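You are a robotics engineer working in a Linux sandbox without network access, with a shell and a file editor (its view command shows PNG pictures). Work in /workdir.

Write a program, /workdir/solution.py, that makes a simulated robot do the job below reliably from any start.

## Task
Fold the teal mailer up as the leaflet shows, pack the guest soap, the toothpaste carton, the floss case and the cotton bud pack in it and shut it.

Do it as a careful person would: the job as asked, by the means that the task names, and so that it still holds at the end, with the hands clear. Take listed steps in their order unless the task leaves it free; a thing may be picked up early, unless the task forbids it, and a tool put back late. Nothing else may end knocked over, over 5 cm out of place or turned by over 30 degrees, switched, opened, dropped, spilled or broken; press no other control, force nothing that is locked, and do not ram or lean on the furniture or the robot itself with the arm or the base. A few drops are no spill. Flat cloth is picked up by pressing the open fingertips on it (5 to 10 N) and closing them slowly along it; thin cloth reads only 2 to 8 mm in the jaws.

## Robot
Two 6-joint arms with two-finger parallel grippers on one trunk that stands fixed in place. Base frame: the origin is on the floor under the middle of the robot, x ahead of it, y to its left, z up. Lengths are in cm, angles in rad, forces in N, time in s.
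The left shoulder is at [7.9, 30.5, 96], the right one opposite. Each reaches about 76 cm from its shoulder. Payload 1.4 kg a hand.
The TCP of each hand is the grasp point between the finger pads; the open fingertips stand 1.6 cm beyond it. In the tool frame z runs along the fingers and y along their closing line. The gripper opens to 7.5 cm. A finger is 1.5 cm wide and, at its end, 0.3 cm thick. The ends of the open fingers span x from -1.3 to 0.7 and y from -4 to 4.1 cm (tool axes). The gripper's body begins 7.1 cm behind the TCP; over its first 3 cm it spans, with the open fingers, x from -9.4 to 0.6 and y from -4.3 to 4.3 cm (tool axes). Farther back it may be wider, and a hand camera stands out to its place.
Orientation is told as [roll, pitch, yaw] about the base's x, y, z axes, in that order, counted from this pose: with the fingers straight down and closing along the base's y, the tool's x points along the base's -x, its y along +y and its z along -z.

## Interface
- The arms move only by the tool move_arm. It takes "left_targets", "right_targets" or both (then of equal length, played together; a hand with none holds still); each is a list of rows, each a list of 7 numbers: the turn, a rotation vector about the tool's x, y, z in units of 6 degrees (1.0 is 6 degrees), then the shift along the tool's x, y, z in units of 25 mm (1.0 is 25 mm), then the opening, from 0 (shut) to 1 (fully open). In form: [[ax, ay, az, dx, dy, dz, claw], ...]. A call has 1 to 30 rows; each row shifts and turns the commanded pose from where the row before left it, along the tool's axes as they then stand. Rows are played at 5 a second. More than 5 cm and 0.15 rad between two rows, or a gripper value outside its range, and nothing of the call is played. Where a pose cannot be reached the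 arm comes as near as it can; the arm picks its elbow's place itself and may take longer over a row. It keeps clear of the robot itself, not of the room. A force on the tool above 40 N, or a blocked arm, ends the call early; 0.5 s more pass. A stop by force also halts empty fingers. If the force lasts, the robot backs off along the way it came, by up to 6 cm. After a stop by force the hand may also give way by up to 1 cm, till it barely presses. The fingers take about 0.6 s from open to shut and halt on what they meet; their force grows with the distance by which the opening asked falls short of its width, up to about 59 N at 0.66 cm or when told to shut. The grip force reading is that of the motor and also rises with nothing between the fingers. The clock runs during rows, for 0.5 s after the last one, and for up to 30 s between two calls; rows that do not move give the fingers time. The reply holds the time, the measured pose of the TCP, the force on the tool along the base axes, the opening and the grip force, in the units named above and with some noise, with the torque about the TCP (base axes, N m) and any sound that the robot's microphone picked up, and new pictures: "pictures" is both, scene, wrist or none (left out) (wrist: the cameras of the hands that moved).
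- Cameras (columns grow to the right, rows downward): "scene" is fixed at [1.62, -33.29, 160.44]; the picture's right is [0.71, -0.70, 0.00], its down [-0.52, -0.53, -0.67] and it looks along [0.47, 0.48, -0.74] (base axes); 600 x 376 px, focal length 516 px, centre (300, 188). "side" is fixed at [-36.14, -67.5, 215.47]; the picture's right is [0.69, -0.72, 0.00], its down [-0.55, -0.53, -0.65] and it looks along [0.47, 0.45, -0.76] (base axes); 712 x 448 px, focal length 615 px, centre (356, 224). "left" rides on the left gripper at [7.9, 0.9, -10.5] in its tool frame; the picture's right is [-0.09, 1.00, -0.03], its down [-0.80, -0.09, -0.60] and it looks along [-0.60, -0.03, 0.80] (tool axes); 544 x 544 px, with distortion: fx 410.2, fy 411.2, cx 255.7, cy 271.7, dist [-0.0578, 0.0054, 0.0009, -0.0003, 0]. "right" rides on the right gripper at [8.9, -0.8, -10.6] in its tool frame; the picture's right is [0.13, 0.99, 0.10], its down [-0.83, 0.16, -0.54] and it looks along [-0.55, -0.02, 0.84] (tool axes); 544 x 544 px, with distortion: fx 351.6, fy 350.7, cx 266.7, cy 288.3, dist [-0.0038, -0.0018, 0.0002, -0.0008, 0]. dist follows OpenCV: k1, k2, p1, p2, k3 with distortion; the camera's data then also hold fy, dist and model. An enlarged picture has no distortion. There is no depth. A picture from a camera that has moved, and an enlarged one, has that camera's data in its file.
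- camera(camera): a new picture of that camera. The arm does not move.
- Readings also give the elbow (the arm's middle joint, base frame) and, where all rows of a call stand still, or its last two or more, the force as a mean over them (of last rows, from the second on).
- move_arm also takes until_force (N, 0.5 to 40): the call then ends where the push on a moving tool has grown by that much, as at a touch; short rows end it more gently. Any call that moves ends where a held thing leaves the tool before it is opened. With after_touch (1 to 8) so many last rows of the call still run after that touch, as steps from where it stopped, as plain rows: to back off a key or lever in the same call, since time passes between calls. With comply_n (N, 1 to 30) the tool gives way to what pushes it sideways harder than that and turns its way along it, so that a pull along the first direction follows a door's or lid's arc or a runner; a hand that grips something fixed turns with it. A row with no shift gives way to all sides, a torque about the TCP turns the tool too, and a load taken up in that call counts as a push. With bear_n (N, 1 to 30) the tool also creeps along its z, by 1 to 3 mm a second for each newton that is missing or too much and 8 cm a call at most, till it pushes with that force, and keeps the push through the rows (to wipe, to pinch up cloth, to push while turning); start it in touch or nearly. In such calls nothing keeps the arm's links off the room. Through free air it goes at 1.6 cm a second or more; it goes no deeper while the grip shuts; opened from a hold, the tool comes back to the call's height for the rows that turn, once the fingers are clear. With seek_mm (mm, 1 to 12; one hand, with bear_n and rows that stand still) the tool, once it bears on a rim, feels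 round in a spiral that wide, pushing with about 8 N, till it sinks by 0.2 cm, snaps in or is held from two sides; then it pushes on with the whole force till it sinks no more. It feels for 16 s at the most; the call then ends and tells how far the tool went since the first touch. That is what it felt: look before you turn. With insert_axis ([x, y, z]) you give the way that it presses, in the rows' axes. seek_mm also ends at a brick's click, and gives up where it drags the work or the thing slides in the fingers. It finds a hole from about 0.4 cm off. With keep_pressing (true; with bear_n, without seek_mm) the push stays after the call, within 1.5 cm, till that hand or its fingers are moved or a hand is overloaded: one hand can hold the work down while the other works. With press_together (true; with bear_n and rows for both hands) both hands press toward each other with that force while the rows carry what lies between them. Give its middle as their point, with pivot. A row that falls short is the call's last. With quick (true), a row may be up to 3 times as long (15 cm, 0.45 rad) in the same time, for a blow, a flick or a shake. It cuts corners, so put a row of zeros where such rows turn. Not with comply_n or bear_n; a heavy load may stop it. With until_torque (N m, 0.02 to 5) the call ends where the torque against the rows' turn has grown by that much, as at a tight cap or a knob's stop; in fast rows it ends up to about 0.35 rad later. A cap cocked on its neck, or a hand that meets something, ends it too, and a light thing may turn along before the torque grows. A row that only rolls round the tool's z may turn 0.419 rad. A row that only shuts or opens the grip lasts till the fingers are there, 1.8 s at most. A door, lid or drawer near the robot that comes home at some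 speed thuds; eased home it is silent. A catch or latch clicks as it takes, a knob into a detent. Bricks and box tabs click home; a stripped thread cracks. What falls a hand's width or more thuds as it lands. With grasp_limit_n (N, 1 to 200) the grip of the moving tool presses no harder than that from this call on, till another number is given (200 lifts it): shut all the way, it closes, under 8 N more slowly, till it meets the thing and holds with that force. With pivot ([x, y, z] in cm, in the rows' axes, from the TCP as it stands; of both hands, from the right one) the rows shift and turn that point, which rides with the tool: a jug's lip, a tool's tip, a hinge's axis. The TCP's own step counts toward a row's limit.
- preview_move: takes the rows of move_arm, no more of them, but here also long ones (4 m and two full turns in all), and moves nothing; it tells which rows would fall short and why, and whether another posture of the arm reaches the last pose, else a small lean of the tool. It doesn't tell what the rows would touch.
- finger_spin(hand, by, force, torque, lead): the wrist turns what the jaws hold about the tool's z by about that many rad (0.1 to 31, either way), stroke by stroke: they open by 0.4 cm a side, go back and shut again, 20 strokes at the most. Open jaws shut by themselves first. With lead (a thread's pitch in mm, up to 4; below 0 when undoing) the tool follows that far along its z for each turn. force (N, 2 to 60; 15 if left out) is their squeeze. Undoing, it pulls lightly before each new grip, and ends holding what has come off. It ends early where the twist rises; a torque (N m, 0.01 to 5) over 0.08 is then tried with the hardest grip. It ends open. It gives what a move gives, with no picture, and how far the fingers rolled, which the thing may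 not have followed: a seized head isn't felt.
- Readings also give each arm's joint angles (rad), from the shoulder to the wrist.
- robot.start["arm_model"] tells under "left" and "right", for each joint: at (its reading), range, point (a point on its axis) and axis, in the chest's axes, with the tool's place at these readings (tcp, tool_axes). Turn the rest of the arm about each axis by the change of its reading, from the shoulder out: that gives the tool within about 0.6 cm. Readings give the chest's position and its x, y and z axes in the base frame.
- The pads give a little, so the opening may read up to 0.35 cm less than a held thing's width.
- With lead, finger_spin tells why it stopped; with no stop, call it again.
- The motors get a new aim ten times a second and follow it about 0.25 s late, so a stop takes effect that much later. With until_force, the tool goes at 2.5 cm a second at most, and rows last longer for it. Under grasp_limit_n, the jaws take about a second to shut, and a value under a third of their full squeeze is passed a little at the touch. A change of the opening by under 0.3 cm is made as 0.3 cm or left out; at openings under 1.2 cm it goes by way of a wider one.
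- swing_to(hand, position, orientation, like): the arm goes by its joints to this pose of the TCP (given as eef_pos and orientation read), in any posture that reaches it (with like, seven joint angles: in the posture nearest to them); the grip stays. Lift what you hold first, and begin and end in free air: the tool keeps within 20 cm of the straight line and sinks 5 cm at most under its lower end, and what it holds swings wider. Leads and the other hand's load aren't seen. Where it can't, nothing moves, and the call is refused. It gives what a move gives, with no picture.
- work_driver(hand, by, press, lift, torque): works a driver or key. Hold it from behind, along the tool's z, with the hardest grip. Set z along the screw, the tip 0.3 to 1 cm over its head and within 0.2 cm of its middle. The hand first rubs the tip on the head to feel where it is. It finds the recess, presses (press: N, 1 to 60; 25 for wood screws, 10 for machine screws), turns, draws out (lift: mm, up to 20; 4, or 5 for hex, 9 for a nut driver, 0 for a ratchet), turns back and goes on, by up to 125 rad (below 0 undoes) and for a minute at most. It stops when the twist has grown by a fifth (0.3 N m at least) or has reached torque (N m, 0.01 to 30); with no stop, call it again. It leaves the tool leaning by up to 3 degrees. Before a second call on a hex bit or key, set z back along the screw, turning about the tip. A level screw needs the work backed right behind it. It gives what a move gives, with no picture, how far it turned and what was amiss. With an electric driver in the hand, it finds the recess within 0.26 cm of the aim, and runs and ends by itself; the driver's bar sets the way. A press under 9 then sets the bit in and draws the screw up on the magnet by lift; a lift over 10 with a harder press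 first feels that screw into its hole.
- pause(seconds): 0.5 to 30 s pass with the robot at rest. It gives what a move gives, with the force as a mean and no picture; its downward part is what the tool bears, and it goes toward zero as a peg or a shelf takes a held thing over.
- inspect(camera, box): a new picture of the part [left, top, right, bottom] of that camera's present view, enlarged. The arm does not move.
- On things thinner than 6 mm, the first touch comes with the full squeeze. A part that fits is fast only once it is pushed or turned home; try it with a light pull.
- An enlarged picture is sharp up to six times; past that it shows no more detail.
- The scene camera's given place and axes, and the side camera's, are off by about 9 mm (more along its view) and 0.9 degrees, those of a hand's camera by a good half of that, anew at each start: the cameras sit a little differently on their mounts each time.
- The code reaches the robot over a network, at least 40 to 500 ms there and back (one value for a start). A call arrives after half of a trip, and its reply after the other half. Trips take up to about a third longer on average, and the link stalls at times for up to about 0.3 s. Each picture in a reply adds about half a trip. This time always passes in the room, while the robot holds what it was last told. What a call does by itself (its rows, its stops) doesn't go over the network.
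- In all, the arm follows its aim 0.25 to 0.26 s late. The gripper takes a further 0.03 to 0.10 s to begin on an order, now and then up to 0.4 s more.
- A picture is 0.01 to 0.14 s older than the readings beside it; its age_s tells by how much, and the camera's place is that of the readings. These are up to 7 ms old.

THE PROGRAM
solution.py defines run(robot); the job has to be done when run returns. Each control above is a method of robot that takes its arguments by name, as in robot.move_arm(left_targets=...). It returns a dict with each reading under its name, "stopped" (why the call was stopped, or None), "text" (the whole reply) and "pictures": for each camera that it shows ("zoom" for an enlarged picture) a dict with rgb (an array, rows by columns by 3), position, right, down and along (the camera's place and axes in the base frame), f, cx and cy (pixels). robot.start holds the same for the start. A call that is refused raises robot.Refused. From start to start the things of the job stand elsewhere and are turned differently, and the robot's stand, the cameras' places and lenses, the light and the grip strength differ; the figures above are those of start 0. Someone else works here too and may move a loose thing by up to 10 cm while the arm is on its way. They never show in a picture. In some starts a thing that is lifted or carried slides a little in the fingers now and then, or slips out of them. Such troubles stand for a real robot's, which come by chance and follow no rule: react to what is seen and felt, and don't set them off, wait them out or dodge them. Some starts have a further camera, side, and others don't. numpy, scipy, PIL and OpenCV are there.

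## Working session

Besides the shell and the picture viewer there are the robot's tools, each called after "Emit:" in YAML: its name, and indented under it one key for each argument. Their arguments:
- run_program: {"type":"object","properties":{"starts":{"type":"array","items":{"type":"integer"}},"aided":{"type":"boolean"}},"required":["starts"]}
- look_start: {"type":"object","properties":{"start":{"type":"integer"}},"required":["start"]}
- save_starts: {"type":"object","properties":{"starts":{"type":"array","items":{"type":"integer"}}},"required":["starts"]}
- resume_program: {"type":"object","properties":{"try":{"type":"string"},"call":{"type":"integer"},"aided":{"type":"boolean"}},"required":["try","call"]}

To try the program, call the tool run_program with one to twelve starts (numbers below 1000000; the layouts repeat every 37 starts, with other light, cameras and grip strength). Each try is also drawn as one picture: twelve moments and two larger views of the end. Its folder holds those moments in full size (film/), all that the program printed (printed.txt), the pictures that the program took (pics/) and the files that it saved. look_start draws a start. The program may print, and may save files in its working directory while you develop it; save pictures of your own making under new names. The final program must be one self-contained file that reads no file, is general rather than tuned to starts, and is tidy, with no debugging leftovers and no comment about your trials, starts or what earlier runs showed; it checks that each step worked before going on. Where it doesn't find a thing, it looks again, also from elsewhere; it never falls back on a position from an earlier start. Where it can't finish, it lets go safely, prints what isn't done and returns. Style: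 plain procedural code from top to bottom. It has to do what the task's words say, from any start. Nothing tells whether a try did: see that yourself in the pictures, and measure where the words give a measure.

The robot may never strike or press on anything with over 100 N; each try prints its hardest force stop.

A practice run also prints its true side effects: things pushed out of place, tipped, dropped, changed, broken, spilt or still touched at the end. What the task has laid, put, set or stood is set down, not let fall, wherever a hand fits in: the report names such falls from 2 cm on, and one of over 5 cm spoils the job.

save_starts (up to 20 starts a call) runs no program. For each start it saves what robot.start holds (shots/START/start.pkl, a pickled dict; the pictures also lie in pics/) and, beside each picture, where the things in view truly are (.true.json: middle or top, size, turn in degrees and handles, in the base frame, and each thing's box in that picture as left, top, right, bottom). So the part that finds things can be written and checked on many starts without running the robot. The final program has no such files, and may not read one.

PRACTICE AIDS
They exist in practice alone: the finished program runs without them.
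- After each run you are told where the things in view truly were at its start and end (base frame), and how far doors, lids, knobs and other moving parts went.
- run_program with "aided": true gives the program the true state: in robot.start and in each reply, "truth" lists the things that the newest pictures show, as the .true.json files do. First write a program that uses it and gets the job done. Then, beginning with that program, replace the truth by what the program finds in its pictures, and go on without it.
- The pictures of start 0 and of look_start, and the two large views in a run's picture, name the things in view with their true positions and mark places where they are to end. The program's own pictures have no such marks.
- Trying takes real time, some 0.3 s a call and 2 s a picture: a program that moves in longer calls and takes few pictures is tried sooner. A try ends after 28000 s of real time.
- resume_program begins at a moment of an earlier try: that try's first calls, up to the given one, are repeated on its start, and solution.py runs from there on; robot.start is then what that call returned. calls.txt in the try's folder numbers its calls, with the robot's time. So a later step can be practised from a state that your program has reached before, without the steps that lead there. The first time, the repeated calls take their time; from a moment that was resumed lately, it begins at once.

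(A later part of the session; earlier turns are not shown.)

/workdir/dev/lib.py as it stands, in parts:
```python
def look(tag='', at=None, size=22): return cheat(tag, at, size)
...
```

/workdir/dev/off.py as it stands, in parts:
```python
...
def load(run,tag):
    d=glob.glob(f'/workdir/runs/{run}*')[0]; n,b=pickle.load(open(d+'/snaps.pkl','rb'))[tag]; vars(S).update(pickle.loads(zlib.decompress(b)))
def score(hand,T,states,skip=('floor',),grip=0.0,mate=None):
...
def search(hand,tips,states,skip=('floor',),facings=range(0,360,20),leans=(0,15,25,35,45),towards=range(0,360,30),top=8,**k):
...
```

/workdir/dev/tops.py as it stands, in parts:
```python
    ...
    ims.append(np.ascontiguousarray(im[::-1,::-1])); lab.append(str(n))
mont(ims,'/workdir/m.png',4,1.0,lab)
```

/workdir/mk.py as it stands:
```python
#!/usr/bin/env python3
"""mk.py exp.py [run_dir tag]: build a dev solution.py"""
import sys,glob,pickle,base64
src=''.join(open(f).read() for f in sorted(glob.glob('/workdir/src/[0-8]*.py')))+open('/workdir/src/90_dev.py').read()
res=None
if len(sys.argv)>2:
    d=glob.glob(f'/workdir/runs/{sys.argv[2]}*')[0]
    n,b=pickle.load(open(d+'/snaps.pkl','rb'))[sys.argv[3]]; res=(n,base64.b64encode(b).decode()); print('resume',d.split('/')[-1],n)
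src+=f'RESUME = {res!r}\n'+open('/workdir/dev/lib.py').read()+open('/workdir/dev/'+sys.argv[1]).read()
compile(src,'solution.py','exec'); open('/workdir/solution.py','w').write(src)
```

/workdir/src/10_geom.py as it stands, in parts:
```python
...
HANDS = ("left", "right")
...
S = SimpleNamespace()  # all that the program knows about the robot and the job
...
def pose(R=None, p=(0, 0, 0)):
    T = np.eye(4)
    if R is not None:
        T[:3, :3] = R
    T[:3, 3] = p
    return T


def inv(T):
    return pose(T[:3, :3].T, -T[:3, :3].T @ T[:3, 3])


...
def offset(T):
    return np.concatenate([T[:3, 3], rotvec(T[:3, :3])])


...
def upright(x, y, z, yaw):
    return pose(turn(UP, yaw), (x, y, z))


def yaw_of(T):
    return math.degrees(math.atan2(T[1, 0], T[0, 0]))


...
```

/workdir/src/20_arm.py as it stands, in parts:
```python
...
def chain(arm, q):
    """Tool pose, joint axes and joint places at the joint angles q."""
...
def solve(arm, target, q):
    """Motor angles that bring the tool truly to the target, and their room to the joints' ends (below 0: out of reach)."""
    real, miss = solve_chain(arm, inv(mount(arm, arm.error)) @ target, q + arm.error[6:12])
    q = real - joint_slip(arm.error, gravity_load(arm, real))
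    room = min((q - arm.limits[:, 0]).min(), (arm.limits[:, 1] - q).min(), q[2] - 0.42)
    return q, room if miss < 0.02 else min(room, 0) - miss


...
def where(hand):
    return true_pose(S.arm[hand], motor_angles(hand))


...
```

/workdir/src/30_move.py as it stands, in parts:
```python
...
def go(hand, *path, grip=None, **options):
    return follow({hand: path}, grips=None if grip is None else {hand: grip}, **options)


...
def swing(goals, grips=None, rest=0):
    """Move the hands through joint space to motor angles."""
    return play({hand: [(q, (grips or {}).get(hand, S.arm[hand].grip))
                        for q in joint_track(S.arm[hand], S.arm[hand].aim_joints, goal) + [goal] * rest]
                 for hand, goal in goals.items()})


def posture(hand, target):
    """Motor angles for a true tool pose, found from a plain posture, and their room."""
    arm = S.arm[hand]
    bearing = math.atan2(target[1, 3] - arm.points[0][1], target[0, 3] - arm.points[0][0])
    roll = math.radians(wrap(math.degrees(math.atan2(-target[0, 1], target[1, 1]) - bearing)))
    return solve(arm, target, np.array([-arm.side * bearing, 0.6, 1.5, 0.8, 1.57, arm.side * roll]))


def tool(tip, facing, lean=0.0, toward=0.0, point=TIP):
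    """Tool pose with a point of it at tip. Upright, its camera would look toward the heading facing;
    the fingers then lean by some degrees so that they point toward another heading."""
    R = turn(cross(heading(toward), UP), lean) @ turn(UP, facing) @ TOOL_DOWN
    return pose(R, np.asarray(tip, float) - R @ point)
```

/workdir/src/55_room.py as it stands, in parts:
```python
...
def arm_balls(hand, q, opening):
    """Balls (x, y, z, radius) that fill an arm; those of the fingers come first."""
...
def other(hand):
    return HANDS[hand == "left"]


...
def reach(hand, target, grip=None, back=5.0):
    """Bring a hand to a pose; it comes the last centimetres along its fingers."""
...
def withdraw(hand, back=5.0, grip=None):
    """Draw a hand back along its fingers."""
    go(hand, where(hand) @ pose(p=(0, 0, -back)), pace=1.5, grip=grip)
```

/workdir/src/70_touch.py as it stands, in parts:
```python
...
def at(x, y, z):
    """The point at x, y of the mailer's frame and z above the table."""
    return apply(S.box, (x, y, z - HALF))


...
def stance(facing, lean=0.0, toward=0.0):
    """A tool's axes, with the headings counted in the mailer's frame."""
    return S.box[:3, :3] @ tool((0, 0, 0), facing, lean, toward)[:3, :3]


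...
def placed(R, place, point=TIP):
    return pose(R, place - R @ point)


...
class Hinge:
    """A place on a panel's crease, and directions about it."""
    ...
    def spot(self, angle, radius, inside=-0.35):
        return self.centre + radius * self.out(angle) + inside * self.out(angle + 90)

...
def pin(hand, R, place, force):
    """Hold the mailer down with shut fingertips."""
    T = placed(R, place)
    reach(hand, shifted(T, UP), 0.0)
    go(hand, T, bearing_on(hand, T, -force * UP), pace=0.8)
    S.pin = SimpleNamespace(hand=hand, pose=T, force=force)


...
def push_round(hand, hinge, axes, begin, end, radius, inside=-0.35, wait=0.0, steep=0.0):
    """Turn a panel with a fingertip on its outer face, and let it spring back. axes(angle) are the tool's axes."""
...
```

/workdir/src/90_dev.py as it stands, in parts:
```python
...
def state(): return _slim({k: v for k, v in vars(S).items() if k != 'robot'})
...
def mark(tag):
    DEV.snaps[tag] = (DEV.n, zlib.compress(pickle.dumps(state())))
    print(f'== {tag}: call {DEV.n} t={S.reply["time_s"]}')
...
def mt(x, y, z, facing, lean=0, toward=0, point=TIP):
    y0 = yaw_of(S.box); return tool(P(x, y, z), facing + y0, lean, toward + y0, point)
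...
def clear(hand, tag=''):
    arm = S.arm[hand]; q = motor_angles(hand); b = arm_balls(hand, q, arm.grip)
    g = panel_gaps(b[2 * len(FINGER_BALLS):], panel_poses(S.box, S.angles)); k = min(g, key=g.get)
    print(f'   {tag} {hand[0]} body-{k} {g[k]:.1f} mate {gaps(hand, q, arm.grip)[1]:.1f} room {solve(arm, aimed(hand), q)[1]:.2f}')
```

View /workdir/start0/pics/000_scene.png

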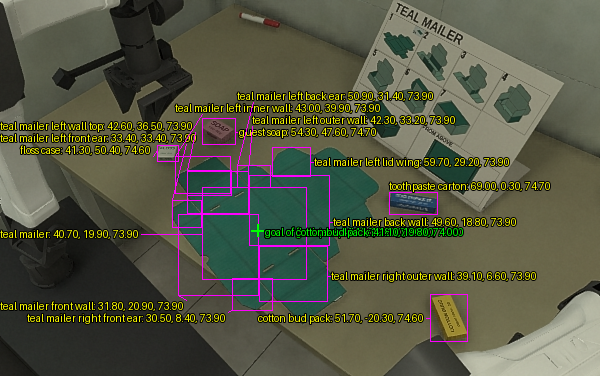

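```bash
cd /workdir && cat > dev/k6.py <<'E'
exec(open('/workdir/dev/off.py').read()); load('028','C'); print(S.box[:3,3],yaw_of(S.box),S.table,{k:v for k,v in S.angles.items() if abs(v)>1})
A=dict(S.angles)
for x0 in (41.4,45):
  S.box=upright(x0,0,S.box[2,3],-90)
  print('x0',x0)
  for t in (90,110,130,150):
    for l in (35,48):
      for f in (t-90,t,t+90):
        print(t,l,f,[tuple(round(v,2) if not isinstance(v,str) else v for v in score('right',mt(*tip,f,l,t),[A],skip=('floor','front'))) for tip in ((4,-13.2,0.6),(4,-6,4.4),(4,-2.4,3.2))])
E
python3 dev/k6.py
```

```text
[42.34  0.13 73.55] -89.99999999990999 73.40444720205632 {'flap': 44.0, 'right back ear': -1.3, 'front': 18.7, 'back': 76.2, 'left back ear': -1.3}
x0 41.4
90 35 0 [(-9, np.float64(-7.94), ''), (-9, np.float64(-3.05), ''), (-9, np.float64(-1.22), '')]
90 35 90 [(np.float64(-0.85), np.float64(0.71), 'trunk'), (np.float64(4.98), np.float64(0.89), 'trunk'), (np.float64(6.53), np.float64(0.98), 'trunk')]
90 35 180 [(np.float64(-0.57), np.float64(0.84), 'trunk'), (np.float64(3.18), np.float64(0.96), 'trunk'), (np.float64(5.1), np.float64(1.04), 'trunk')]
90 48 0 [(-9, np.float64(-9.13), ''), (-9, np.float64(-2.97), ''), (-9, np.float64(-0.8), '')]
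90 48 90 [(np.float64(-1.76), np.float64(0.61), 'trunk'), (np.float64(3.27), np.float64(0.72), 'trunk'), (np.float64(3.53), np.float64(0.8), 'table')]
90 48 180 [(np.float64(-2.82), np.float64(0.77), 'trunk'), (np.float64(1.6), np.float64(0.84), 'trunk'), (np.float64(3.36), np.float64(0.89), 'trunk')]
110 35 20 [(-9, np.float64(-0.03), ''), (np.float64(4.31), np.float64(0.17), 'trunk'), (np.float64(5.6), np.float64(0.24), 'trunk')]
110 35 110 [(np.float64(0.08), np.float64(0.57), 'trunk'), (np.float64(5.11), np.float64(0.77), 'trunk'), (np.float64(6.28), np.float64(0.87), 'front*')]
110 35 200 [(np.float64(-1.56), np.float64(0.61), 'trunk'), (np.float64(3.01), np.float64(0.74), 'trunk'), (np.float64(4.07), np.float64(0.82), 'trunk')]
110 48 20 [(-9, np.float64(-0.02), ''), (np.float64(2.18), np.float64(0.18), 'trunk'), (np.float64(3.83), np.float64(0.25), 'front*')]
110 48 110 [(np.float64(-1.03), np.float64(0.4), 'trunk'), (np.float64(3.06), np.float64(0.56), 'trunk'), (np.float64(3.51), np.float64(0.65), 'table')]
110 48 200 [(np.float64(-3.54), np.float64(0.5), 'trunk'), (np.float64(1.05), np.float64(0.57), 'trunk'), (np.float64(2.77), np.float64(0.65), 'trunk')]
130 35 40 [(np.float64(1.77), np.float64(0.32), 'right front ear'), (np.float64(4.49), np.float64(0.56), 'trunk'), (np.float64(5.64), np.float64(0.63), 'right outer')]
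130 35 130 [(np.float64(1.94), np.float64(0.5), 'trunk'), (np.float64(5.13), np.float64(0.73), 'trunk'), (np.float64(5.2), np.float64(0.84), 'right front ear')]
130 35 220 [(np.float64(-1.38), np.float64(0.43), 'trunk'), (np.float64(2.92), np.float64(0.58), 'trunk'), (np.float64(4.12), np.float64(0.58), 'trunk')]
130 48 40 [(np.float64(0.81), np.float64(0.18), 'trunk'), (np.float64(4.42), np.float64(0.37), 'trunk'), (np.float64(4.34), np.float64(0.5), 'right front ear')]
130 48 130 [(np.float64(0.2), np.float64(0.3), 'trunk'), (np.float64(3.92), np.float64(0.49), 'trunk'), (np.float64(2.4), np.float64(0.6), 'right front ear')]
130 48 220 [(np.float64(-2.96), np.float64(0.29), 'trunk'), (np.float64(1.58), np.float64(0.4), 'trunk'), (np.float64(3.62), np.float64(0.49), 'trunk')]
150 35 60 [(np.float64(1.74), np.float64(0.42), 'right front ear'), (np.float64(6.34), np.float64(0.69), 'flap'), (np.float64(3.0), np.float64(0.84), 'flap')]
150 35 150 [(np.float64(3.19), np.float64(0.5), 'trunk'), (np.float64(5.13), np.float64(0.76), 'trunk'), (np.float64(4.85), np.float64(0.88), 'flap')]
150 35 240 [(np.float64(-0.1), np.float64(0.32), 'trunk'), (np.float64(4.0), np.float64(0.26), 'trunk'), (np.float64(5.21), np.float64(0.19), 'trunk')]
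150 48 60 [(np.float64(0.81), np.float64(0.28), 'right front ear'), (np.float64(5.14), np.float64(0.52), 'right front ear'), (np.float64(4.08), np.float64(0.67), 'right wing')]
150 48 150 [(np.float64(0.86), np.float64(0.29), 'table'), (np.float64(3.46), np.float64(0.53), 'right front ear'), (np.float64(2.13), np.float64(0.66), 'right front ear')]
150 48 240 [(np.float64(-1.15), np.float64(0.18), 'trunk'), (np.float64(2.53), np.float64(0.28), 'trunk'), (np.float64(3.84), np.float64(0.21), 'front*')]
x0 45
90 35 0 [(-9, np.float64(-5.29), ''), (-9, np.float64(-1.21), ''), (-9, np.float64(-0.12), '')]
90 35 90 [(np.float64(2.77), np.float64(0.77), 'trunk'), (np.float64(6.21), np.float64(0.99), 'trunk'), (np.float64(6.56), np.float64(1.1), 'trunk')]
90 35 180 [(np.float64(0.97), np.float64(0.89), 'trunk'), (np.float64(4.85), np.float64(1.04), 'trunk'), (np.float64(5.19), np.float64(1.12), 'trunk')]
90 48 0 [(-9, np.float64(-5.74), ''), (-9, np.float64(-0.8), ''), (-9, np.float64(-0.09), '')]
90 48 90 [(np.float64(0.9), np.float64(0.65), 'table'), (np.float64(3.85), np.float64(0.8), 'trunk'), (np.float64(3.54), np.float64(0.9), 'table')]
90 48 180 [(np.float64(-0.88), np.float64(0.8), 'trunk'), (np.float64(3.1), np.float64(0.89), 'trunk'), (np.float64(3.74), np.float64(0.93), 'front*')]
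110 35 20 [(np.float64(2.11), np.float64(0.08), 'trunk'), (np.float64(5.06), np.float64(0.24), 'trunk'), (np.float64(5.7), np.float64(0.29), 'right outer')]
110 35 110 [(np.float64(3.14), np.float64(0.65), 'trunk'), (np.float64(5.95), np.float64(0.88), 'trunk'), (np.float64(6.29), np.float64(1.0), 'front*')]
110 35 200 [(np.float64(1.08), np.float64(0.66), 'trunk'), (np.float64(3.72), np.float64(0.82), 'trunk'), (np.float64(5.72), np.float64(0.89), 'front*')]
110 48 20 [(np.float64(1.6), np.float64(0.09), 'trunk'), (np.float64(4.3), np.float64(0.25), 'trunk'), (np.float64(3.85), np.float64(0.31), 'front*')]
110 48 110 [(np.float64(0.88), np.float64(0.47), 'table'), (np.float64(3.79), np.float64(0.65), 'trunk'), (np.float64(3.52), np.float64(0.76), 'table')]
110 48 200 [(np.float64(-0.85), np.float64(0.53), 'trunk'), (np.float64(2.38), np.float64(0.65), 'trunk'), (np.float64(3.77), np.float64(0.74), 'front*')]
130 35 40 [(np.float64(1.77), np.float64(0.43), 'right front ear'), (np.float64(6.35), np.float64(0.63), 'right front ear'), (np.float64(5.66), np.float64(0.67), 'right outer')]
130 35 130 [(np.float64(3.13), np.float64(0.6), 'trunk'), (np.float64(6.49), np.float64(0.85), 'trunk'), (np.float64(5.21), np.float64(0.98), 'right front ear')]
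130 35 220 [(np.float64(1.24), np.float64(0.49), 'trunk'), (np.float64(3.71), np.float64(0.58), 'trunk'), (np.float64(5.72), np.float64(0.52), 'front*')]
130 48 40 [(np.float64(1.31), np.float64(0.28), 'right front ear'), (np.float64(4.99), np.float64(0.5), 'front*'), (np.float64(4.36), np.float64(0.64), 'right front ear')]
130 48 130 [(np.float64(0.87), np.float64(0.39), 'table'), (np.float64(4.7), np.float64(0.61), 'table'), (np.float64(2.4), np.float64(0.73), 'right front ear')]
130 48 220 [(np.float64(0.05), np.float64(0.34), 'trunk'), (np.float64(3.06), np.float64(0.49), 'trunk'), (np.float64(3.78), np.float64(0.52), 'front*')]
150 35 60 [(np.float64(1.75), np.float64(0.54), 'right front ear'), (np.float64(6.25), np.float64(0.84), 'flap'), (np.float64(3.0), np.float64(1.0), 'flap')]
150 35 150 [(np.float64(4.07), np.float64(0.61), 'right front ear'), (np.float64(6.36), np.float64(0.89), 'right front ear'), (np.float64(4.63), np.float64(1.03), 'flap')]
150 35 240 [(np.float64(1.87), np.float64(0.35), 'trunk'), (np.float64(4.69), np.float64(0.19), 'trunk'), (np.float64(5.26), np.float64(0.13), 'right wing')]
150 48 60 [(np.float64(0.82), np.float64(0.4), 'right front ear'), (np.float64(5.16), np.float64(0.67), 'right front ear'), (np.float64(4.08), np.float64(0.82), 'right wing')]
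150 48 150 [(np.float64(0.88), np.float64(0.4), 'table'), (np.float64(3.48), np.float64(0.66), 'right front ear'), (np.float64(2.15), np.float64(0.8), 'right front ear')]
150 48 240 [(np.float64(1.88), np.float64(0.27), 'trunk'), (np.float64(4.77), np.float64(0.21), 'trunk'), (np.float64(3.85), np.float64(0.16), 'front*')]
```

```bash
cd /workdir && cat >> dev/off.py <<'E'
def mates(hand,poses,grip=0.0): return [arm_balls(hand,posture(hand,T)[0],grip) for T in poses]
def sc(hand,T,states,**k):
    g,r,w=score(hand,T,states,**k); return f'{g:.1f}/{r:.2f}/{w}'
E
cat > dev/k6.py <<'E'
exec(open('/workdir/dev/off.py').read()); load('028','C')
A=dict(S.angles); S.box=upright(42,0,S.box[2,3],-90)
M=mates('right',[mt(*tip,125,42,125) for tip in ((4,-13.2,0.6),(4,-6,4.4),(4,-2.4,3.2))])
search('left',[(x,y,0.45) for x in (-7,-4) for y in (0,1.5)],[dict(A,front=t) for t in range(20,142,20)],facings=range(0,180,30),leans=(15,30,42),towards=range(-60,91,30),top=8,mate=M)
E
time python3 dev/k6.py
```

```text
(0.8, 1.07, 'flap', (-7, 1.5, 0.45), 0, 15, 60)
(0.5, 1.15, 'front', (-4, 1.5, 0.45), 90, 30, 60)
(0.5, 1.07, 'front', (-7, 1.5, 0.45), 90, 30, 60)
(0.4, 1.13, 'front', (-4, 1.5, 0.45), 0, 30, 30)
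(0.4, 1.07, 'front', (-7, 1.5, 0.45), 0, 30, 30)
(0.4, 0.62, 'front', (-7, 1.5, 0.45), 150, 30, 30)
(0.2, 1.27, 'front', (-4, 1.5, 0.45), 90, 30, 90)
(0.2, 1.18, 'front', (-4, 1.5, 0.45), 60, 30, 60)
real	0m2.251s
user	0m2.427s
sys	0m0.028s
```

```bash
cd /workdir && cat > dev/k6.py <<'E'
exec(open('/workdir/dev/off.py').read()); load('028','C')
A=dict(S.angles); S.box=upright(42,0,S.box[2,3],-90)
M=mates('right',[mt(*tip,125,42,125) for tip in ((3,-13.2,0.6),(3,-6,4.4),(3,-2.4,3.2))])
search('left',[(x,y,0.45) for x in (-6,-4) for y in (0.7,)],[dict(A,front=t) for t in range(20,142,20)],facings=range(-45,180,15),leans=(10,20,30,42),towards=range(-60,91,15),top=8,mate=M)
E
time python3 dev/k6.py
```

```text
(0.4, 0.74, 'front', (-6, 0.7, 0.45), -15, 42, 0)
(0.3, 0.81, 'flap', (-6, 0.7, 0.45), 0, 42, 0)
(0.2, 1.1, 'front', (-6, 0.7, 0.45), 0, 20, 30)
(0.2, 0.91, 'left wing', (-6, 0.7, 0.45), 45, 42, 15)
(0.2, 0.86, 'front', (-4, 0.7, 0.45), -15, 30, 15)
(0.1, 0.92, 'front', (-6, 0.7, 0.45), 30, 42, 15)
(0.1, 0.81, 'front', (-6, 0.7, 0.45), -15, 30, 15)
(0.1, 0.59, 'mate', (-6, 0.7, 0.45), 150, 20, 30)
real	0m6.140s
user	0m6.303s
sys	0m0.040s
```

```bash
cd /workdir && cat > dev/x16.py <<'E'
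def main(robot):
    look('start')
    pin('left', stance(0, 28, 20), at(-5, 0.8, 0.45), 23); clear('left')
    hand='right'; hinge = Hinge('front', 2.5); L = hinge.length; R = stance(125, 42, 125)
    a0 = S.angles['front']; z = 0.5
    reach(hand, placed(R, hinge.spot(0, L + 1.2, z)), 0.0, 2); clear(hand); go(hand, placed(R, hinge.spot(0, L - 0.7, z)), pace=0.8); look('under', at=(0,-4,2), size=16)
    push_round(hand, hinge, lambda a: R, a0, 141, L - 1.5, wait=10); clear(hand); withdraw(hand, 4); look('front'); mark('front')
E
./mk.py x16.py 028 C
```

```text
resume 028_start12 215
```

Emit:
resume_program:
  try: "028_start12"
  call: 215
  aided: true

```text
start 12: the program ran to its end; ended at 382 s after 5 calls; force stops 0; side effects: kit box is still touched; picture: runs/029_start12/film.png
truly, at the start (base frame, cm): teal mailer middle [43.4, -0.2, 73.6], turned -156.0 degrees; guest soap middle [31.8, -34.0, 74.5], turned 145.0 degrees; teal mailer inside top [43.6, -0.6, 73.8], turned -156.0 degrees; toothpaste carton middle [44.9, 27.2, 74.5], turned 177.0 degrees; floss case middle [40.2, -30.4, 74.3], turned -172.0 degrees; cotton bud pack middle [28.5, 38.1, 74.4], turned 172.0 degrees; teal mailer right front ear middle [28.3, 2.8, 73.6], turned to -0.0 degrees (shut 90.0, open 0.0); teal mailer front wall middle [39.8, 8.0, 73.6], turned to 0.0 degrees (shut 90.0, open 0.0); teal mailer right back ear middle [35.4, -13.3, 73.6], turned to 0.0 degrees (shut 90.0, open 0.0); teal mailer right wall top middle [28.0, -6.9, 73.6], turned to 0.0 degrees (shut 90.0, open 0.0); teal mailer right outer wall middle [31.1, -5.6, 73.6], turned to -0.0 degrees (shut 90.0, open 0.0); teal mailer right inner wall middle [25.0, -8.3, 73.6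], turned to 0.0 degrees (shut 90.0, open 0.0); teal mailer right lid wing middle [40.1, -21.1, 73.6], turned to 0.0 degrees (shut 90.0, open 0.0); teal mailer back wall middle [47.0, -8.4, 73.6], turned to -0.0 degrees (shut 90.0, open 0.0); teal mailer left front ear middle [51.4, 13.0, 73.6], turned to -0.0 degrees (shut 90.0, open 0.0); teal mailer lid middle [50.5, -16.4, 73.6], turned to -0.0 degrees (shut 90.0, open 0.0)
truly, at the end (base frame, cm): teal mailer middle [41.4, 0.2, 73.6], turned -90.0 degrees; guest soap middle [31.8, -34.0, 74.5], turned 145.0 degrees; teal mailer inside top [41.8, 0.2, 73.8], turned -90.0 degrees; toothpaste carton middle [44.9, 27.2, 74.5], turned 177.0 degrees; floss case middle [40.2, -30.4, 74.3], turned -172.0 degrees; cotton bud pack middle [28.5, 38.1, 74.4], turned 172.0 degrees; teal mailer right front ear middle [32.7, -12.3, 74.6], turned to 0.0 degrees (shut 90.0, open 0.0); teal mailer front wall middle [32.7, 0.3, 74.6], turned to 18.7 degrees (shut 90.0, open 0.0); teal mailer left outer wall middle [41.5, 13.6, 73.6], turned to 0.0 degrees (shut 90.0, open 0.0); teal mailer back wall middle [48.1, 0.2, 76.6], turned to 76.2 degrees (shut 90.0, open 0.0); teal mailer left back ear middle [48.1, 12.8, 76.5], turned to -1.2 degrees (shut 90.0, open 0.0); teal mailer left wall top middle [41.5, 17.0, 73.6], turned to -0.0 degrees (shut 90.0, open 0.0); teal mailer left front ear middle [32.8, 12.9, 74.6], turned to 0.0 degrees (shut 90.0, open 0.0); teal mailer right outer wall middle [41.4, -13.2, 73.6], turned to 0.1 degrees (shut 90.0, open 0.0); teal mailer left lid wing middle [50.2, 11.6, 85.2], turned to 0.1 degrees (shut 90.0, open 0.0); teal mailer lid middle [50.1, 0.2, 85.2], turned to 0.7 degrees (shut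 90.0, open 0.0)
truly, parts that move: teal mailer right front ear turns from 90 (shut) to 0 (open) degrees: -0 at the start, -0 to -0 on the way, 0 at the end; teal mailer front wall turns from 90 (shut) to 0 (open) degrees: 0 at the start, 0 to 18.9 on the way, 18.7 at the end; teal mailer right back ear turns from 90 (shut) to 0 (open) degrees: 0 at the start, -1.3 to 0 on the way, -1.3 at the end; teal mailer right wall top turns from 90 (shut) to 0 (open) degrees: 0 at the start, 0 to 0 on the way, 0 at the end; teal mailer right outer wall turns from 90 (shut) to 0 (open) degrees: -0 at the start, -0 to 0.2 on the way, 0.1 at the end; teal mailer right inner wall turns from 90 (shut) to 0 (open) degrees: 0 at the start, 0 to 0 on the way, -0 at the end; teal mailer right lid wing turns from 90 (shut) to 0 (open) degrees: 0 at the start, 0 to 0.1 on the way, 0.1 at the end; teal mailer back wall turns from 90 (shut) to 0 (open) degrees: -0 at the start, -0 to 78.5 on the way, 76.2 at the end
[216] start ([41.4, 0.2, 73.6], -90.0, 0) {}
    l body-flap 0.3 mate 40.5 room 1.10
  !! 220 None ["row 20 (row 20: the arm would meet the robot's body; short by 2.4 cm and 0.07 rad)"]
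Traceback (most recent call last):
  File "solution.py", line 992, in run
    main(robot)
    ~~~~^^^^^^^
  File "solution.py", line 1057, in main
    reach(hand, placed(R, hinge.spot(0, L + 1.2, z)), 0.0, 2); clear(hand); go(hand, placed(R, hinge.spot(0, L - 0.7, z)), pace=0.8); look('under', at=(0,-4,2), size=16)
    ~~~~~^^^^^^^^^^^^^^^^^^^^^^^^^^^^^^^^^^^^^^^^^^^^^^^^^^^^
  File "solution.py", line 559, in reach
    travel(hand, q, grip)
    ~~~~~~^^^^^^^^^^^^^^^
  File "solution.py", line 549, in travel
    raise Failed(f"the {hand} arm was stopped on its way: {S.halt}")
<run_path>.Failed: the right arm was stopped on its way: row 20 (row 20: the arm would meet the robot's body; short by 2.4 cm and 0.07 rad)
```

```bash
cd /workdir && head -c 1500 dev/x6.py; echo ----; head -c 900 dev/x7.py; echo ----; head -12 dev/k3.py; echo ---; head -8 dev/k2.py; python3 -c "
import pickle
c=pickle.load(open('dev/coll.pkl','rb')); print(type(c), len(c)); 
print(str(c)[:600])"; grep -l preview dev/*.py
```

```text
def main(robot):
    begin(robot); park(*HANDS); find_blank(); survey(10); mark('cal')
    print(S.box[:3, 3], yaw_of(S.box)); peek('cal')
    fx = S.fixed['scene']; d = fx.pose[:3, 3] - (40, 0, 90); hd = math.degrees(math.atan2(d[1], d[0])); print(hd, d)
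    for k, (f, g) in enumerate(((0, 0), (90, 0), (180, 0), (0, 1))):
        for hand in HANDS:
            q, room = posture(hand, tool((38, 0, 84), hd + f))
            if room > 0: break
        else: continue
        swing({hand: q}, {hand: g}, rest=3); peek(f'{f} {g}', at=apply(inv(S.box), (38, 0, 96)), size=24); park(hand)
----
def main(robot):
    cheat('start')
    for k in range(2):
        drag(upright(41, 7, S.box[2, 3], 180)); cheat('dragged')
    mark('A')
    park('right')
    pin('left', mt(0, 13.5, 0.6, 150, 40, 100), 16); show('left')
    lift('right', 'flap', 0, 180, 10, 45)
    fold('right', 'flap', 0, 180, 140)
    show('left'); mark('flap')
----
import pickle,numpy as np
from scipy.optimize import least_squares
np.set_printoptions(precision=2,suppress=True,linewidth=200)
smp=pickle.load(open('/workdir/dev/coll.pkl','rb'))
y=np.array([s[2] for s in smp])
F=[(np.array([s[k][0] for s in smp]),np.array([s[k][1] for s in smp]),np.array([s[k][2] for s in smp])) for k in (0,1)]
def segd(p1,q1,p2,q2):
    d1,d2,r=q1-p1,q2-p2,p1-p2
    a=(d1*d1).sum(-1)+1e-9;e=(d2*d2).sum(-1)+1e-9;f=(d2*r).sum(-1);c=(d1*r).sum(-1);b=(d1*d2).sum(-1)
    s=np.clip((b*f-c*e)/(a*e-b*b+1e-9),0,1); t=np.clip((b*s+f)/e,0,1); s=np.clip((b*t-c)/a,0,1)
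    return np.linalg.norm(r+d1*s[...,None]-d2*t[...,None],axis=-1)
names=['finger','fback','railA','railB','roll','cam','stalk','wrist','j4','fore']
---
import sys,glob,pickle,re,numpy as np
exec(''.join(open(f).read() for f in sorted(glob.glob('/workdir/src/[0-8]*.py'))))
np.set_printoptions(precision=2,suppress=True,linewidth=200)
data,st=pickle.load(open('/workdir/runs/014_start2/probe.pkl','rb')); vars(S).update(st)
from collections import Counter
print(Counter(m for q,r in data for m in re.findall(r'\(row \d+: ([^;]*);',r['text'])))
arm=S.arm['right']; T,ax,pts=chain(arm,arm.aim_joints); print(apply(inv(T),pts), ax@T[:3,:3])
def frames(h,q):
<class 'list'> 3169
[((array([[-0.62295893, -0.68156052,  0.38392371, 40.15332443],
       [-0.76946488,  0.62228203, -0.14383628,  1.59370767],
       [-0.1408757 , -0.38501991, -0.91209304, 93.89966426],
       [ 0.        ,  0.        ,  0.        ,  1.        ]]), array([[ 0.00000000e+00,  0.00000000e+00, -1.00000000e+00],
       [ 5.95451915e-01,  8.03390949e-01,  0.00000000e+00],
       [ 5.95451915e-01,  8.03390949e-01,  8.56606075e-19],
       [ 5.95451915e-01,  8.03390949e-01,  1.37157938e-17],
       [ 7.37504802e-01, -5.46645835e-01,  3.96566512e-01],
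       [-3.83905807e-01,  1.43835848e-01,  9.121006
dev/x4.py
```

View /workdir/runs/029_start12/film.png

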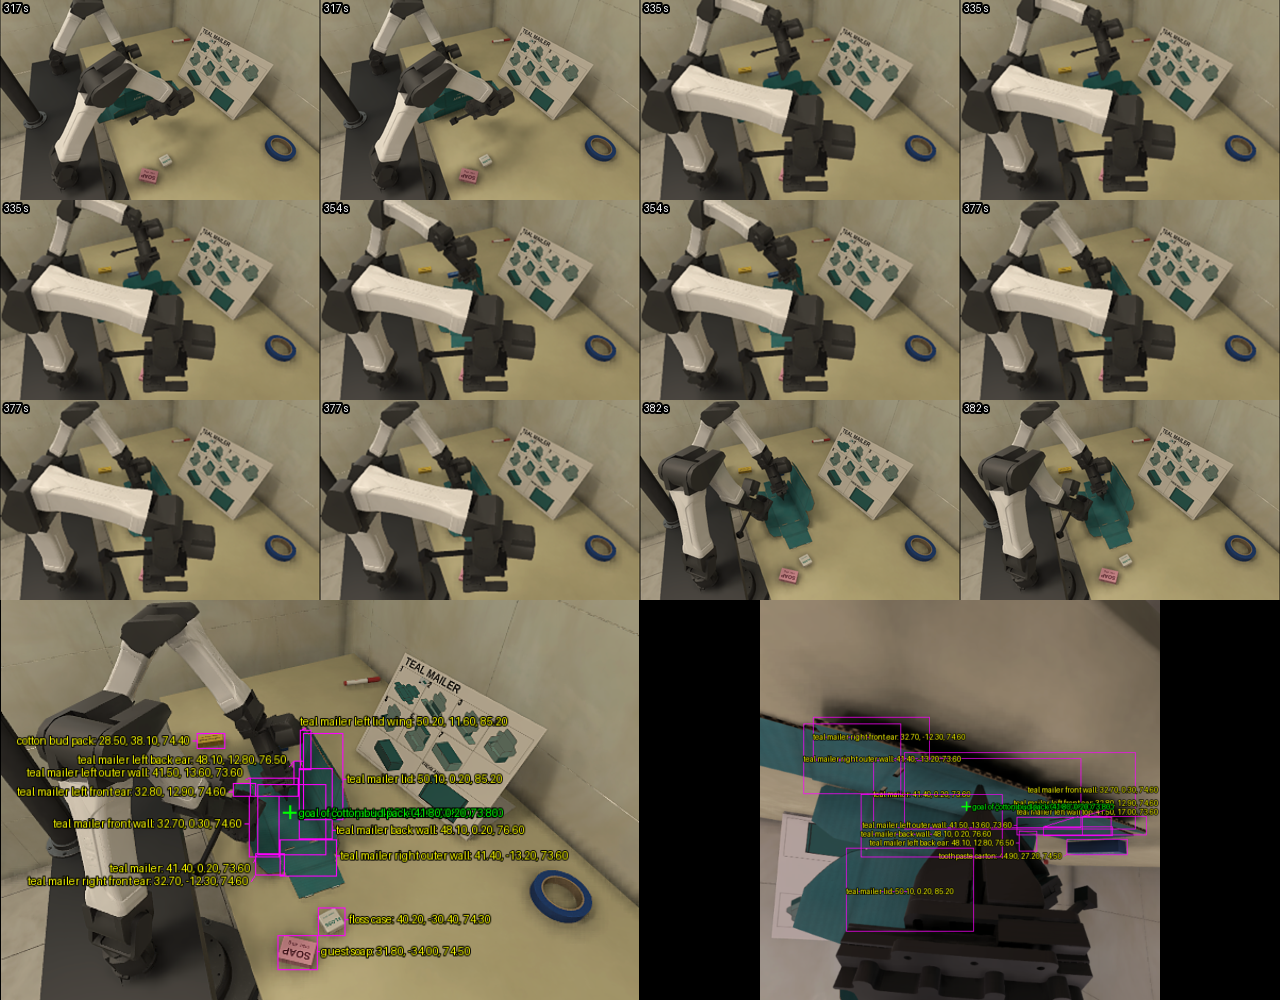

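```bash
cd /workdir && cat dev/x4.py | head -40; sed -n 8,21p dev/k2.py
```

```text
import time
def rows_for(hand, qs):
    arm = S.arm[hand]; prev = arm.aim; rows = []
    Ts = [chain(arm, q)[0] for q in qs]
    for T in [pose(prev[:3, :3], (36, prev[1, 3], 90)), pose(Ts[0][:3, :3], (36, prev[1, 3], 90))] + Ts:
        step = offset(inv(prev) @ T); prev = T
        rows.append([*map(float, step[3:] / math.radians(6)), *map(float, step[:3] / 2.5), 0.0])
    return rows
def main(robot):
    rng = np.random.default_rng(0); data = []
    for k in range(50):
        a, b = HANDS if k % 2 else HANDS[::-1]
        swing({h: posture(h, tool((36, 32 * S.arm[h].side, 90), 0))[0] for h in HANDS}, {h: 0.0 for h in HANDS})
        def rnd(h):
            s = S.arm[h].side
            return -s * 40 + rng.uniform(-110, 110), rng.uniform(0, 45), -s * 70 + rng.uniform(-100, 100)
        while True:
            c = np.array([rng.uniform(30, 46), rng.uniform(-2, 10) * S.arm[a].side, 90.0])
            qa, room = posture(a, tool(c, *rnd(a)))
            if room > 0.1: break
        swing({a: qa}, rest=2); qa = motor_angles(a); s = S.arm[b].side; got = 0
        for tries in range(300):
            o = rnd(b); end = c + rng.uniform(-1, 1, 3) * (8, 0, 5); track = []
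            for d in np.linspace(27, 0, 28):
                T = tool(end + (0, s * d, 0), *o)
                q, room = posture(b, T) if not track else solve(S.arm[b], T, q)
                if room < 0.02: break
                track.append(q)
            if len(track) < 22: continue
            r = call('preview_move', **{b + '_targets': rows_for(b, track)})
            data.append(({a: [qa] * (len(track) + 2), b: track[:1] * 2 + track}, {k: v for k, v in r.items() if k != 'pictures'}))
            got += 1
            if got == 12: break
    pickle.dump((data, state()), open('probe.pkl', 'wb'))
def frames(h,q):
    T,ax,pts=chain(S.arm[h],q); return T,ax,pts
samples=[]  # (framesL, framesR, label)
for q,r in data:
    m=re.findall(r'\(row (\d+): ([^;]*);',r['text']); n=len(q['left'])
    if m and min(int(a) for a,b in m)<4: continue
    if not m: free=range(n); hit=[]
    else:
        k,why=min((int(a),b) for a,b in m); free=range(k-1); hit=[k-1] if 'other arm' in why else []
    free=list(free)[::-1][:9:2]
    for i in free: samples.append((frames('left',q['left'][i]),frames('right',q['right'][i]),0))
    for i in hit: samples.append((frames('left',q['left'][i]),frames('right',q['right'][i]),1))
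print(len(samples),sum(s[2] for s in samples))
pickle.dump(samples,open('/workdir/dev/coll.pkl','wb'))
```

```bash
cd /workdir && cat > dev/x17.py <<'E'
def rows_for(hand, qs):
    arm = S.arm[hand]; prev = arm.aim; rows = []
    Ts = [chain(arm, q)[0] for q in qs]
    for T in [pose(prev[:3, :3], (40, prev[1, 3], 92)), pose(Ts[0][:3, :3], (40, prev[1, 3], 92))] + Ts:
        step = offset(inv(prev) @ T); prev = T
        rows.append([*map(float, step[3:] / math.radians(6)), *map(float, step[:3] / 2.5), 0.0])
    return rows
def main(robot):
    rng = np.random.default_rng(0); data = []
    for b in HANDS:
        s = S.arm[b].side
        swing({other(b): posture(other(b), tool((25, -60 * s, 97), -60 * s))[0], b: posture(b, tool((40, 25 * s, 92), 0))[0]}, {h: 0.0 for h in HANDS})
        got = 0
        while got < 350:
            y, z = s * rng.uniform(-12, 58), rng.choice([rng.uniform(73, 80), rng.uniform(73, 100)])
            br = math.degrees(math.atan2(y - 30.5 * s, 22))
            o = br + rng.uniform(-110, 110), rng.uniform(0, 55), br + rng.uniform(-110, 110); track = []
            for x in np.linspace(42, 15, 28):
                T = tool((x, y, z), *o)
                q, room = posture(b, T) if not track else solve(S.arm[b], T, q)
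                if room < 0.02: break
                track.append(q)
            if len(track) < 8: continue
            r = robot.preview_move(**{b + '_targets': rows_for(b, track)})
            data.append((b, track[:1] * 2 + track, r['text'])); got += 1
    pickle.dump((data, state()), open('probe.pkl', 'wb'))
E
./mk.py x17.py 028 C
```

```text
resume 028_start12 215
```

Emit:
resume_program:
  try: "028_start12"
  call: 215
  aided: false

```text
start 12: the program ran to its end; ended at 438 s after 702 calls; force stops 0; side effects: none; picture: runs/030_start12/film.png
truly, at the start (base frame, cm): teal mailer middle [43.4, -0.2, 73.6], turned -156.0 degrees; guest soap middle [31.8, -34.0, 74.5], turned 145.0 degrees; teal mailer inside top [43.6, -0.6, 73.8], turned -156.0 degrees; toothpaste carton middle [44.9, 27.2, 74.5], turned 177.0 degrees; floss case middle [40.2, -30.4, 74.3], turned -172.0 degrees; cotton bud pack middle [28.5, 38.1, 74.4], turned 172.0 degrees; teal mailer right front ear middle [28.3, 2.8, 73.6], turned to -0.0 degrees (shut 90.0, open 0.0); teal mailer front wall middle [39.8, 8.0, 73.6], turned to 0.0 degrees (shut 90.0, open 0.0); teal mailer right back ear middle [35.4, -13.3, 73.6], turned to 0.0 degrees (shut 90.0, open 0.0); teal mailer right wall top middle [28.0, -6.9, 73.6], turned to 0.0 degrees (shut 90.0, open 0.0); teal mailer right outer wall middle [31.1, -5.6, 73.6], turned to -0.0 degrees (shut 90.0, open 0.0); teal mailer right inner wall middle [25.0, -8.3, 73.6], turned to 0.0 degrees (shut 90.0, open 0.0); teal mailer right lid wing middle [40.1, -21.1, 73.6], turned to 0.0 degrees (shut 90.0, open 0.0); teal mailer back wall middle [47.0, -8.4, 73.6], turned to -0.0 degrees (shut 90.0, open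 0.0); teal mailer left front ear middle [51.4, 13.0, 73.6], turned to -0.0 degrees (shut 90.0, open 0.0); teal mailer lid middle [50.5, -16.4, 73.6], turned to -0.0 degrees (shut 90.0, open 0.0)
truly, at the end (base frame, cm): teal mailer middle [41.4, 0.2, 73.6], turned -90.0 degrees; guest soap middle [31.8, -34.0, 74.5], turned 145.0 degrees; teal mailer inside top [41.8, 0.2, 73.8], turned -90.0 degrees; toothpaste carton middle [44.9, 27.2, 74.5], turned 177.0 degrees; floss case middle [40.2, -30.4, 74.3], turned -172.0 degrees; cotton bud pack middle [28.5, 38.1, 74.4], turned 172.0 degrees; teal mailer right lid wing middle [50.0, -11.3, 85.2], turned to 0.1 degrees (shut 90.0, open 0.0); teal mailer right inner wall middle [41.3, -19.9, 73.7], turned to -0.0 degrees (shut 90.0, open 0.0); teal mailer right wall top middle [41.3, -16.6, 73.6], turned to 0.0 degrees (shut 90.0, open 0.0); teal mailer right back ear middle [48.0, -12.4, 76.5], turned to -1.3 degrees (shut 90.0, open 0.0); teal mailer right outer wall middle [41.4, -13.2, 73.6], turned to 0.1 degrees (shut 90.0, open 0.0); teal mailer right front ear middle [32.7, -12.3, 74.6], turned to 0.0 degrees (shut 90.0, open 0.0); teal mailer tuck flap middle [50.0, 0.2, 93.0], turned to 44.0 degrees (shut 90.0, open 0.0); teal mailer lid middle [50.1, 0.2, 85.2], turned to 0.7 degrees (shut 90.0, open 0.0); teal mailer back wall middle [48.1, 0.2, 76.6], turned to 76.2 degrees (shut 90.0, open 0.0); teal mailer front wall middle [32.7, 0.3, 74.6], turned to 18.7 degrees (shut 90.0, open 0.0)
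truly, parts that move: teal mailer right front ear turns from 90 (shut) to 0 (open) degrees: -0 at the start, -0 to -0 on the way, 0 at the end; teal mailer front wall turns from 90 (shut) to 0 (open) degrees: 0 at the start, 0 to 18.7 on the way, 18.7 at the end; teal mailer right back ear turns from 90 (shut) to 0 (open) degrees: 0 at the start, -1.3 to 0 on the way, -1.3 at the end; teal mailer right wall top turns from 90 (shut) to 0 (open) degrees: 0 at the start, 0 to 0 on the way, 0 at the end; teal mailer right outer wall turns from 90 (shut) to 0 (open) degrees: -0 at the start, -0 to 0.1 on the way, 0.1 at the end; teal mailer right inner wall turns from 90 (shut) to 0 (open) degrees: 0 at the start, 0 to 0 on the way, -0 at the end; teal mailer right lid wing turns from 90 (shut) to 0 (open) degrees: 0 at the start, 0 to 0.1 on the way, 0.1 at the end; teal mailer back wall turns from 90 (shut) to 0 (open) degrees: -0 at the start, -0 to 76.2 on the way, 76.2 at the end
```

```bash
cd /workdir && cat > dev/k7.py <<'E'
exec(open('/workdir/dev/off.py').read())
import re
from collections import Counter
data,st=pickle.load(open(glob.glob('/workdir/runs/030*/probe.pkl')[0],'rb')); vars(S).update(st)
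print(Counter(re.findall(r'\(row \d+: ([^;]*);',t)[0] if 'row' in t and re.findall(r'\(row \d+: ([^;]*);',t) else 'ok' for h,q,t in data))
smp=[]
for h,q,t in data:
    m=re.findall(r'\(row (\d+): ([^;]*);',t); n=len(q)
    if m and min(int(a) for a,b in m)<4: continue
    if not m: free=range(n); hit=[]
    else:
        k,why=min((int(a),b) for a,b in m); free=range(k-1); hit=[k-1] if 'body' in why else []
    for i in list(free)[::-1][:7:2]: smp.append((h,q[i],0))
    for i in hit: smp.append((h,q[i],1))
print(len(smp),sum(s[2] for s in smp))
for a in S.arm.values(): a.error=a.error*0
B=np.array([arm_balls(h,q,0)*(1,S.arm[h].side,1,1) for h,q,l in smp]); y=np.array([s[2] for s in smp])
pickle.dump((B,y,smp),open('/workdir/dev/body.pkl','wb'))
import cv2
im=np.full((700,1300,3),255,np.uint8)
F=B[y==0][:,:-6].reshape(-1,4)
# free space swept: side view for |y| bands
for k,(lo,hi) in enumerate(((-15,15),(15,24),(24,37),(37,60))):
    for b in F[(F[:,1]>lo)&(F[:,1]<hi)&(F[:,0]<35)]:
        cv2.circle(im,(int(k*325+b[0]*9),int(690-(b[2]-60)*9)),int(b[3]*9),(180,220,180),-1)
    for x in range(0,36,5): cv2.line(im,(k*325+x*9,0),(k*325+x*9,700),(0,0,0) if x%10==0 else (150,150,150),1)
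for z in range(60,135,10): cv2.line(im,(0,690-(z-60)*9),(1300,690-(z-60)*9),(0,0,0),1); cv2.putText(im,str(z),(0,688-(z-60)*9),0,0.5,(0,0,255))
cv2.imwrite('/workdir/m.png',im)
E
python3 dev/k7.py
```

```text
Counter({"the arm would meet the robot's body": 416, 'ok': 183, 'joint 6 at its end (1 is at the shoulder)': 60, 'joint 4 at its end (1 is at the shoulder)': 41})
2812 416
```

View /workdir/m.png

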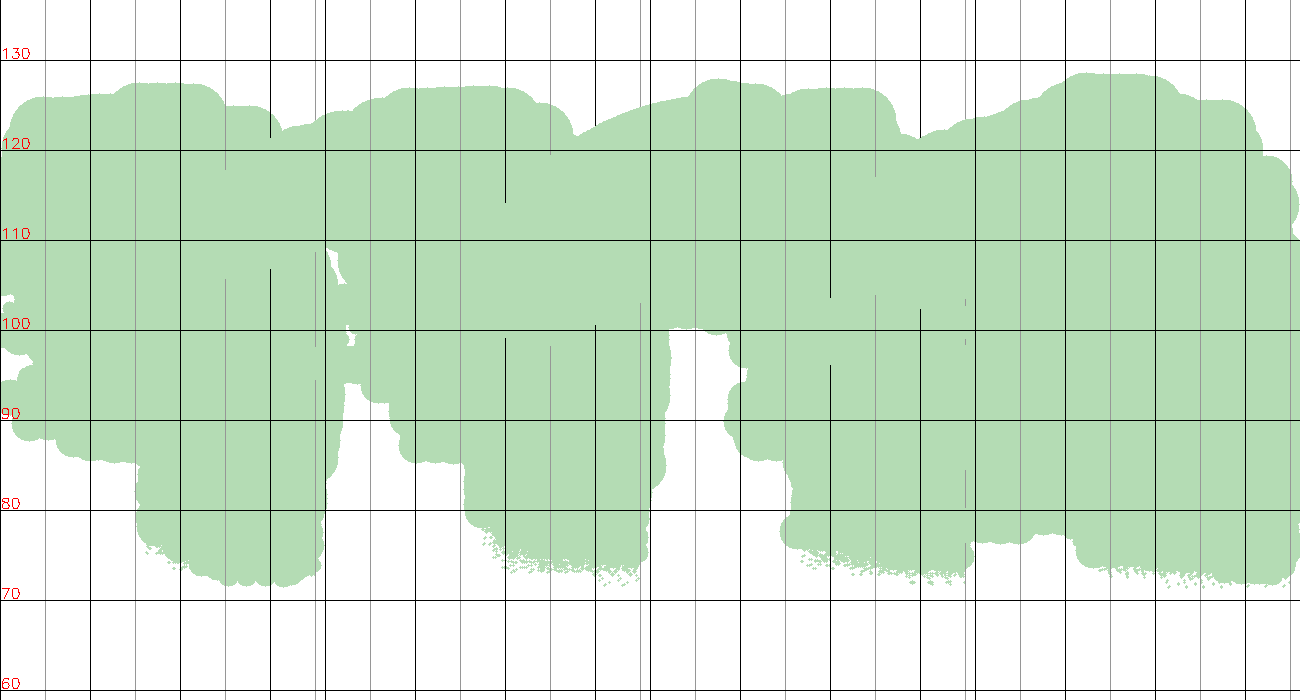

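```bash
cd /workdir && cat > dev/k8.py <<'E'
import pickle,numpy as np
from scipy.optimize import minimize
np.set_printoptions(precision=2,suppress=True,linewidth=200)
B,y,smp=pickle.load(open('/workdir/dev/body.pkl','rb')); B=B[:,:-6]
def parts(p):
    d=np.stack([B[...,0]-p[0],B[...,2]-p[1],np.abs(B[...,1])-p[2]],-1)
    g1=np.linalg.norm(np.maximum(d,0),axis=-1)+np.minimum(d.max(-1),0)-B[...,3]
    g2=np.sqrt((B[...,0]-p[3])**2+(np.abs(B[...,1])-30.5)**2+np.maximum(B[...,2]-p[4],0)**2)-p[5]-B[...,3]
    return g1,g2
def gap(p):
    a,b=parts(p); return np.minimum(a,b).min(1)
def loss(p): return np.logaddexp(0,np.where(y==1,1,-1)*gap(p)*2.5).sum()
r=minimize(loss,[15.5,85.5,40,6,96,6],method='Powell'); print(r.x,r.fun); g=gap(r.x)
print('hit gaps',np.percentile(g[y==1],[0,5,50,90,97,99,100])); print('free gaps',np.percentile(g[y==0],[0,1,5,20]))
a,b=parts(r.x)
for i in np.argsort(-g*(y==1))[:14]:
    k=np.minimum(a,b)[i].argmin(); print(round(g[i],1),'plate' if a[i].min()<b[i].min() else 'col',k-B.shape[1],B[i,k],smp[i][1])
E
python3 dev/k8.py
```

```text
[15.88 85.32 42.62  5.91 97.88  4.92] 513.5102309537207
hit gaps [-2.46 -1.51 -0.26  0.48  0.81  1.72  2.59]
free gaps [-1.45 -0.59  0.03  1.18]
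2.6 col -20 [ 9.13 22.29 99.77  1.5 ] [ 1.36 -0.34  2.43  1.4   2.06 -0.04]
2.4 col -12 [  7.35  29.42 107.07   2.  ] [-0.3  -0.46  2.33  1.35  1.22 -0.06]
2.0 col -22 [10.46 23.41 96.33  1.5 ] [ 1.04 -0.95  2.69  1.01  1.89  1.2 ]
2.0 col -12 [14.79 29.98 97.    2.  ] [-0.37 -0.93  2.6   0.62  1.95  0.41]
1.7 col -22 [ 11.47  33.96 102.77   1.5 ] [-0.51 -0.83  2.41  1.33  1.41  0.23]
1.6 col -12 [13.82 27.19 93.81  2.  ] [-0.12 -0.65  2.69  0.46  1.54  0.27]
1.4 col -12 [11.06 23.89 96.06  2.  ] [ 0.53 -0.17  2.51  0.7   1.46  0.17]
1.2 col -12 [11.65 24.82 94.05  2.  ] [-0.21 -0.86  2.75  0.68  1.69  0.54]
1.1 col -12 [ 9.06 23.09 92.83  2.  ] [ 0.39 -0.1   2.6   0.85  2.08  0.7 ]
1.0 plate -12 [11.31 22.66 88.33  2.  ] [ 0.01 -0.43  2.9   0.34  1.73  0.65]
0.9 col -20 [13.18 29.89 96.76  1.5 ] [ 0.18 -0.56  2.6   1.14  1.64 -0.81]
0.9 plate -22 [16.6  43.78 87.25  1.5 ] [-0.93  0.15  2.51  0.51  1.57 -0.67]
0.8 col -22 [  7.52  34.95 103.37   1.5 ] [-1.51 -1.1   2.43  1.32  1.14  0.12]
0.8 col -12 [13.47 28.86 95.83  2.  ] [0.37 0.05 2.48 0.77 2.12 0.08]
```

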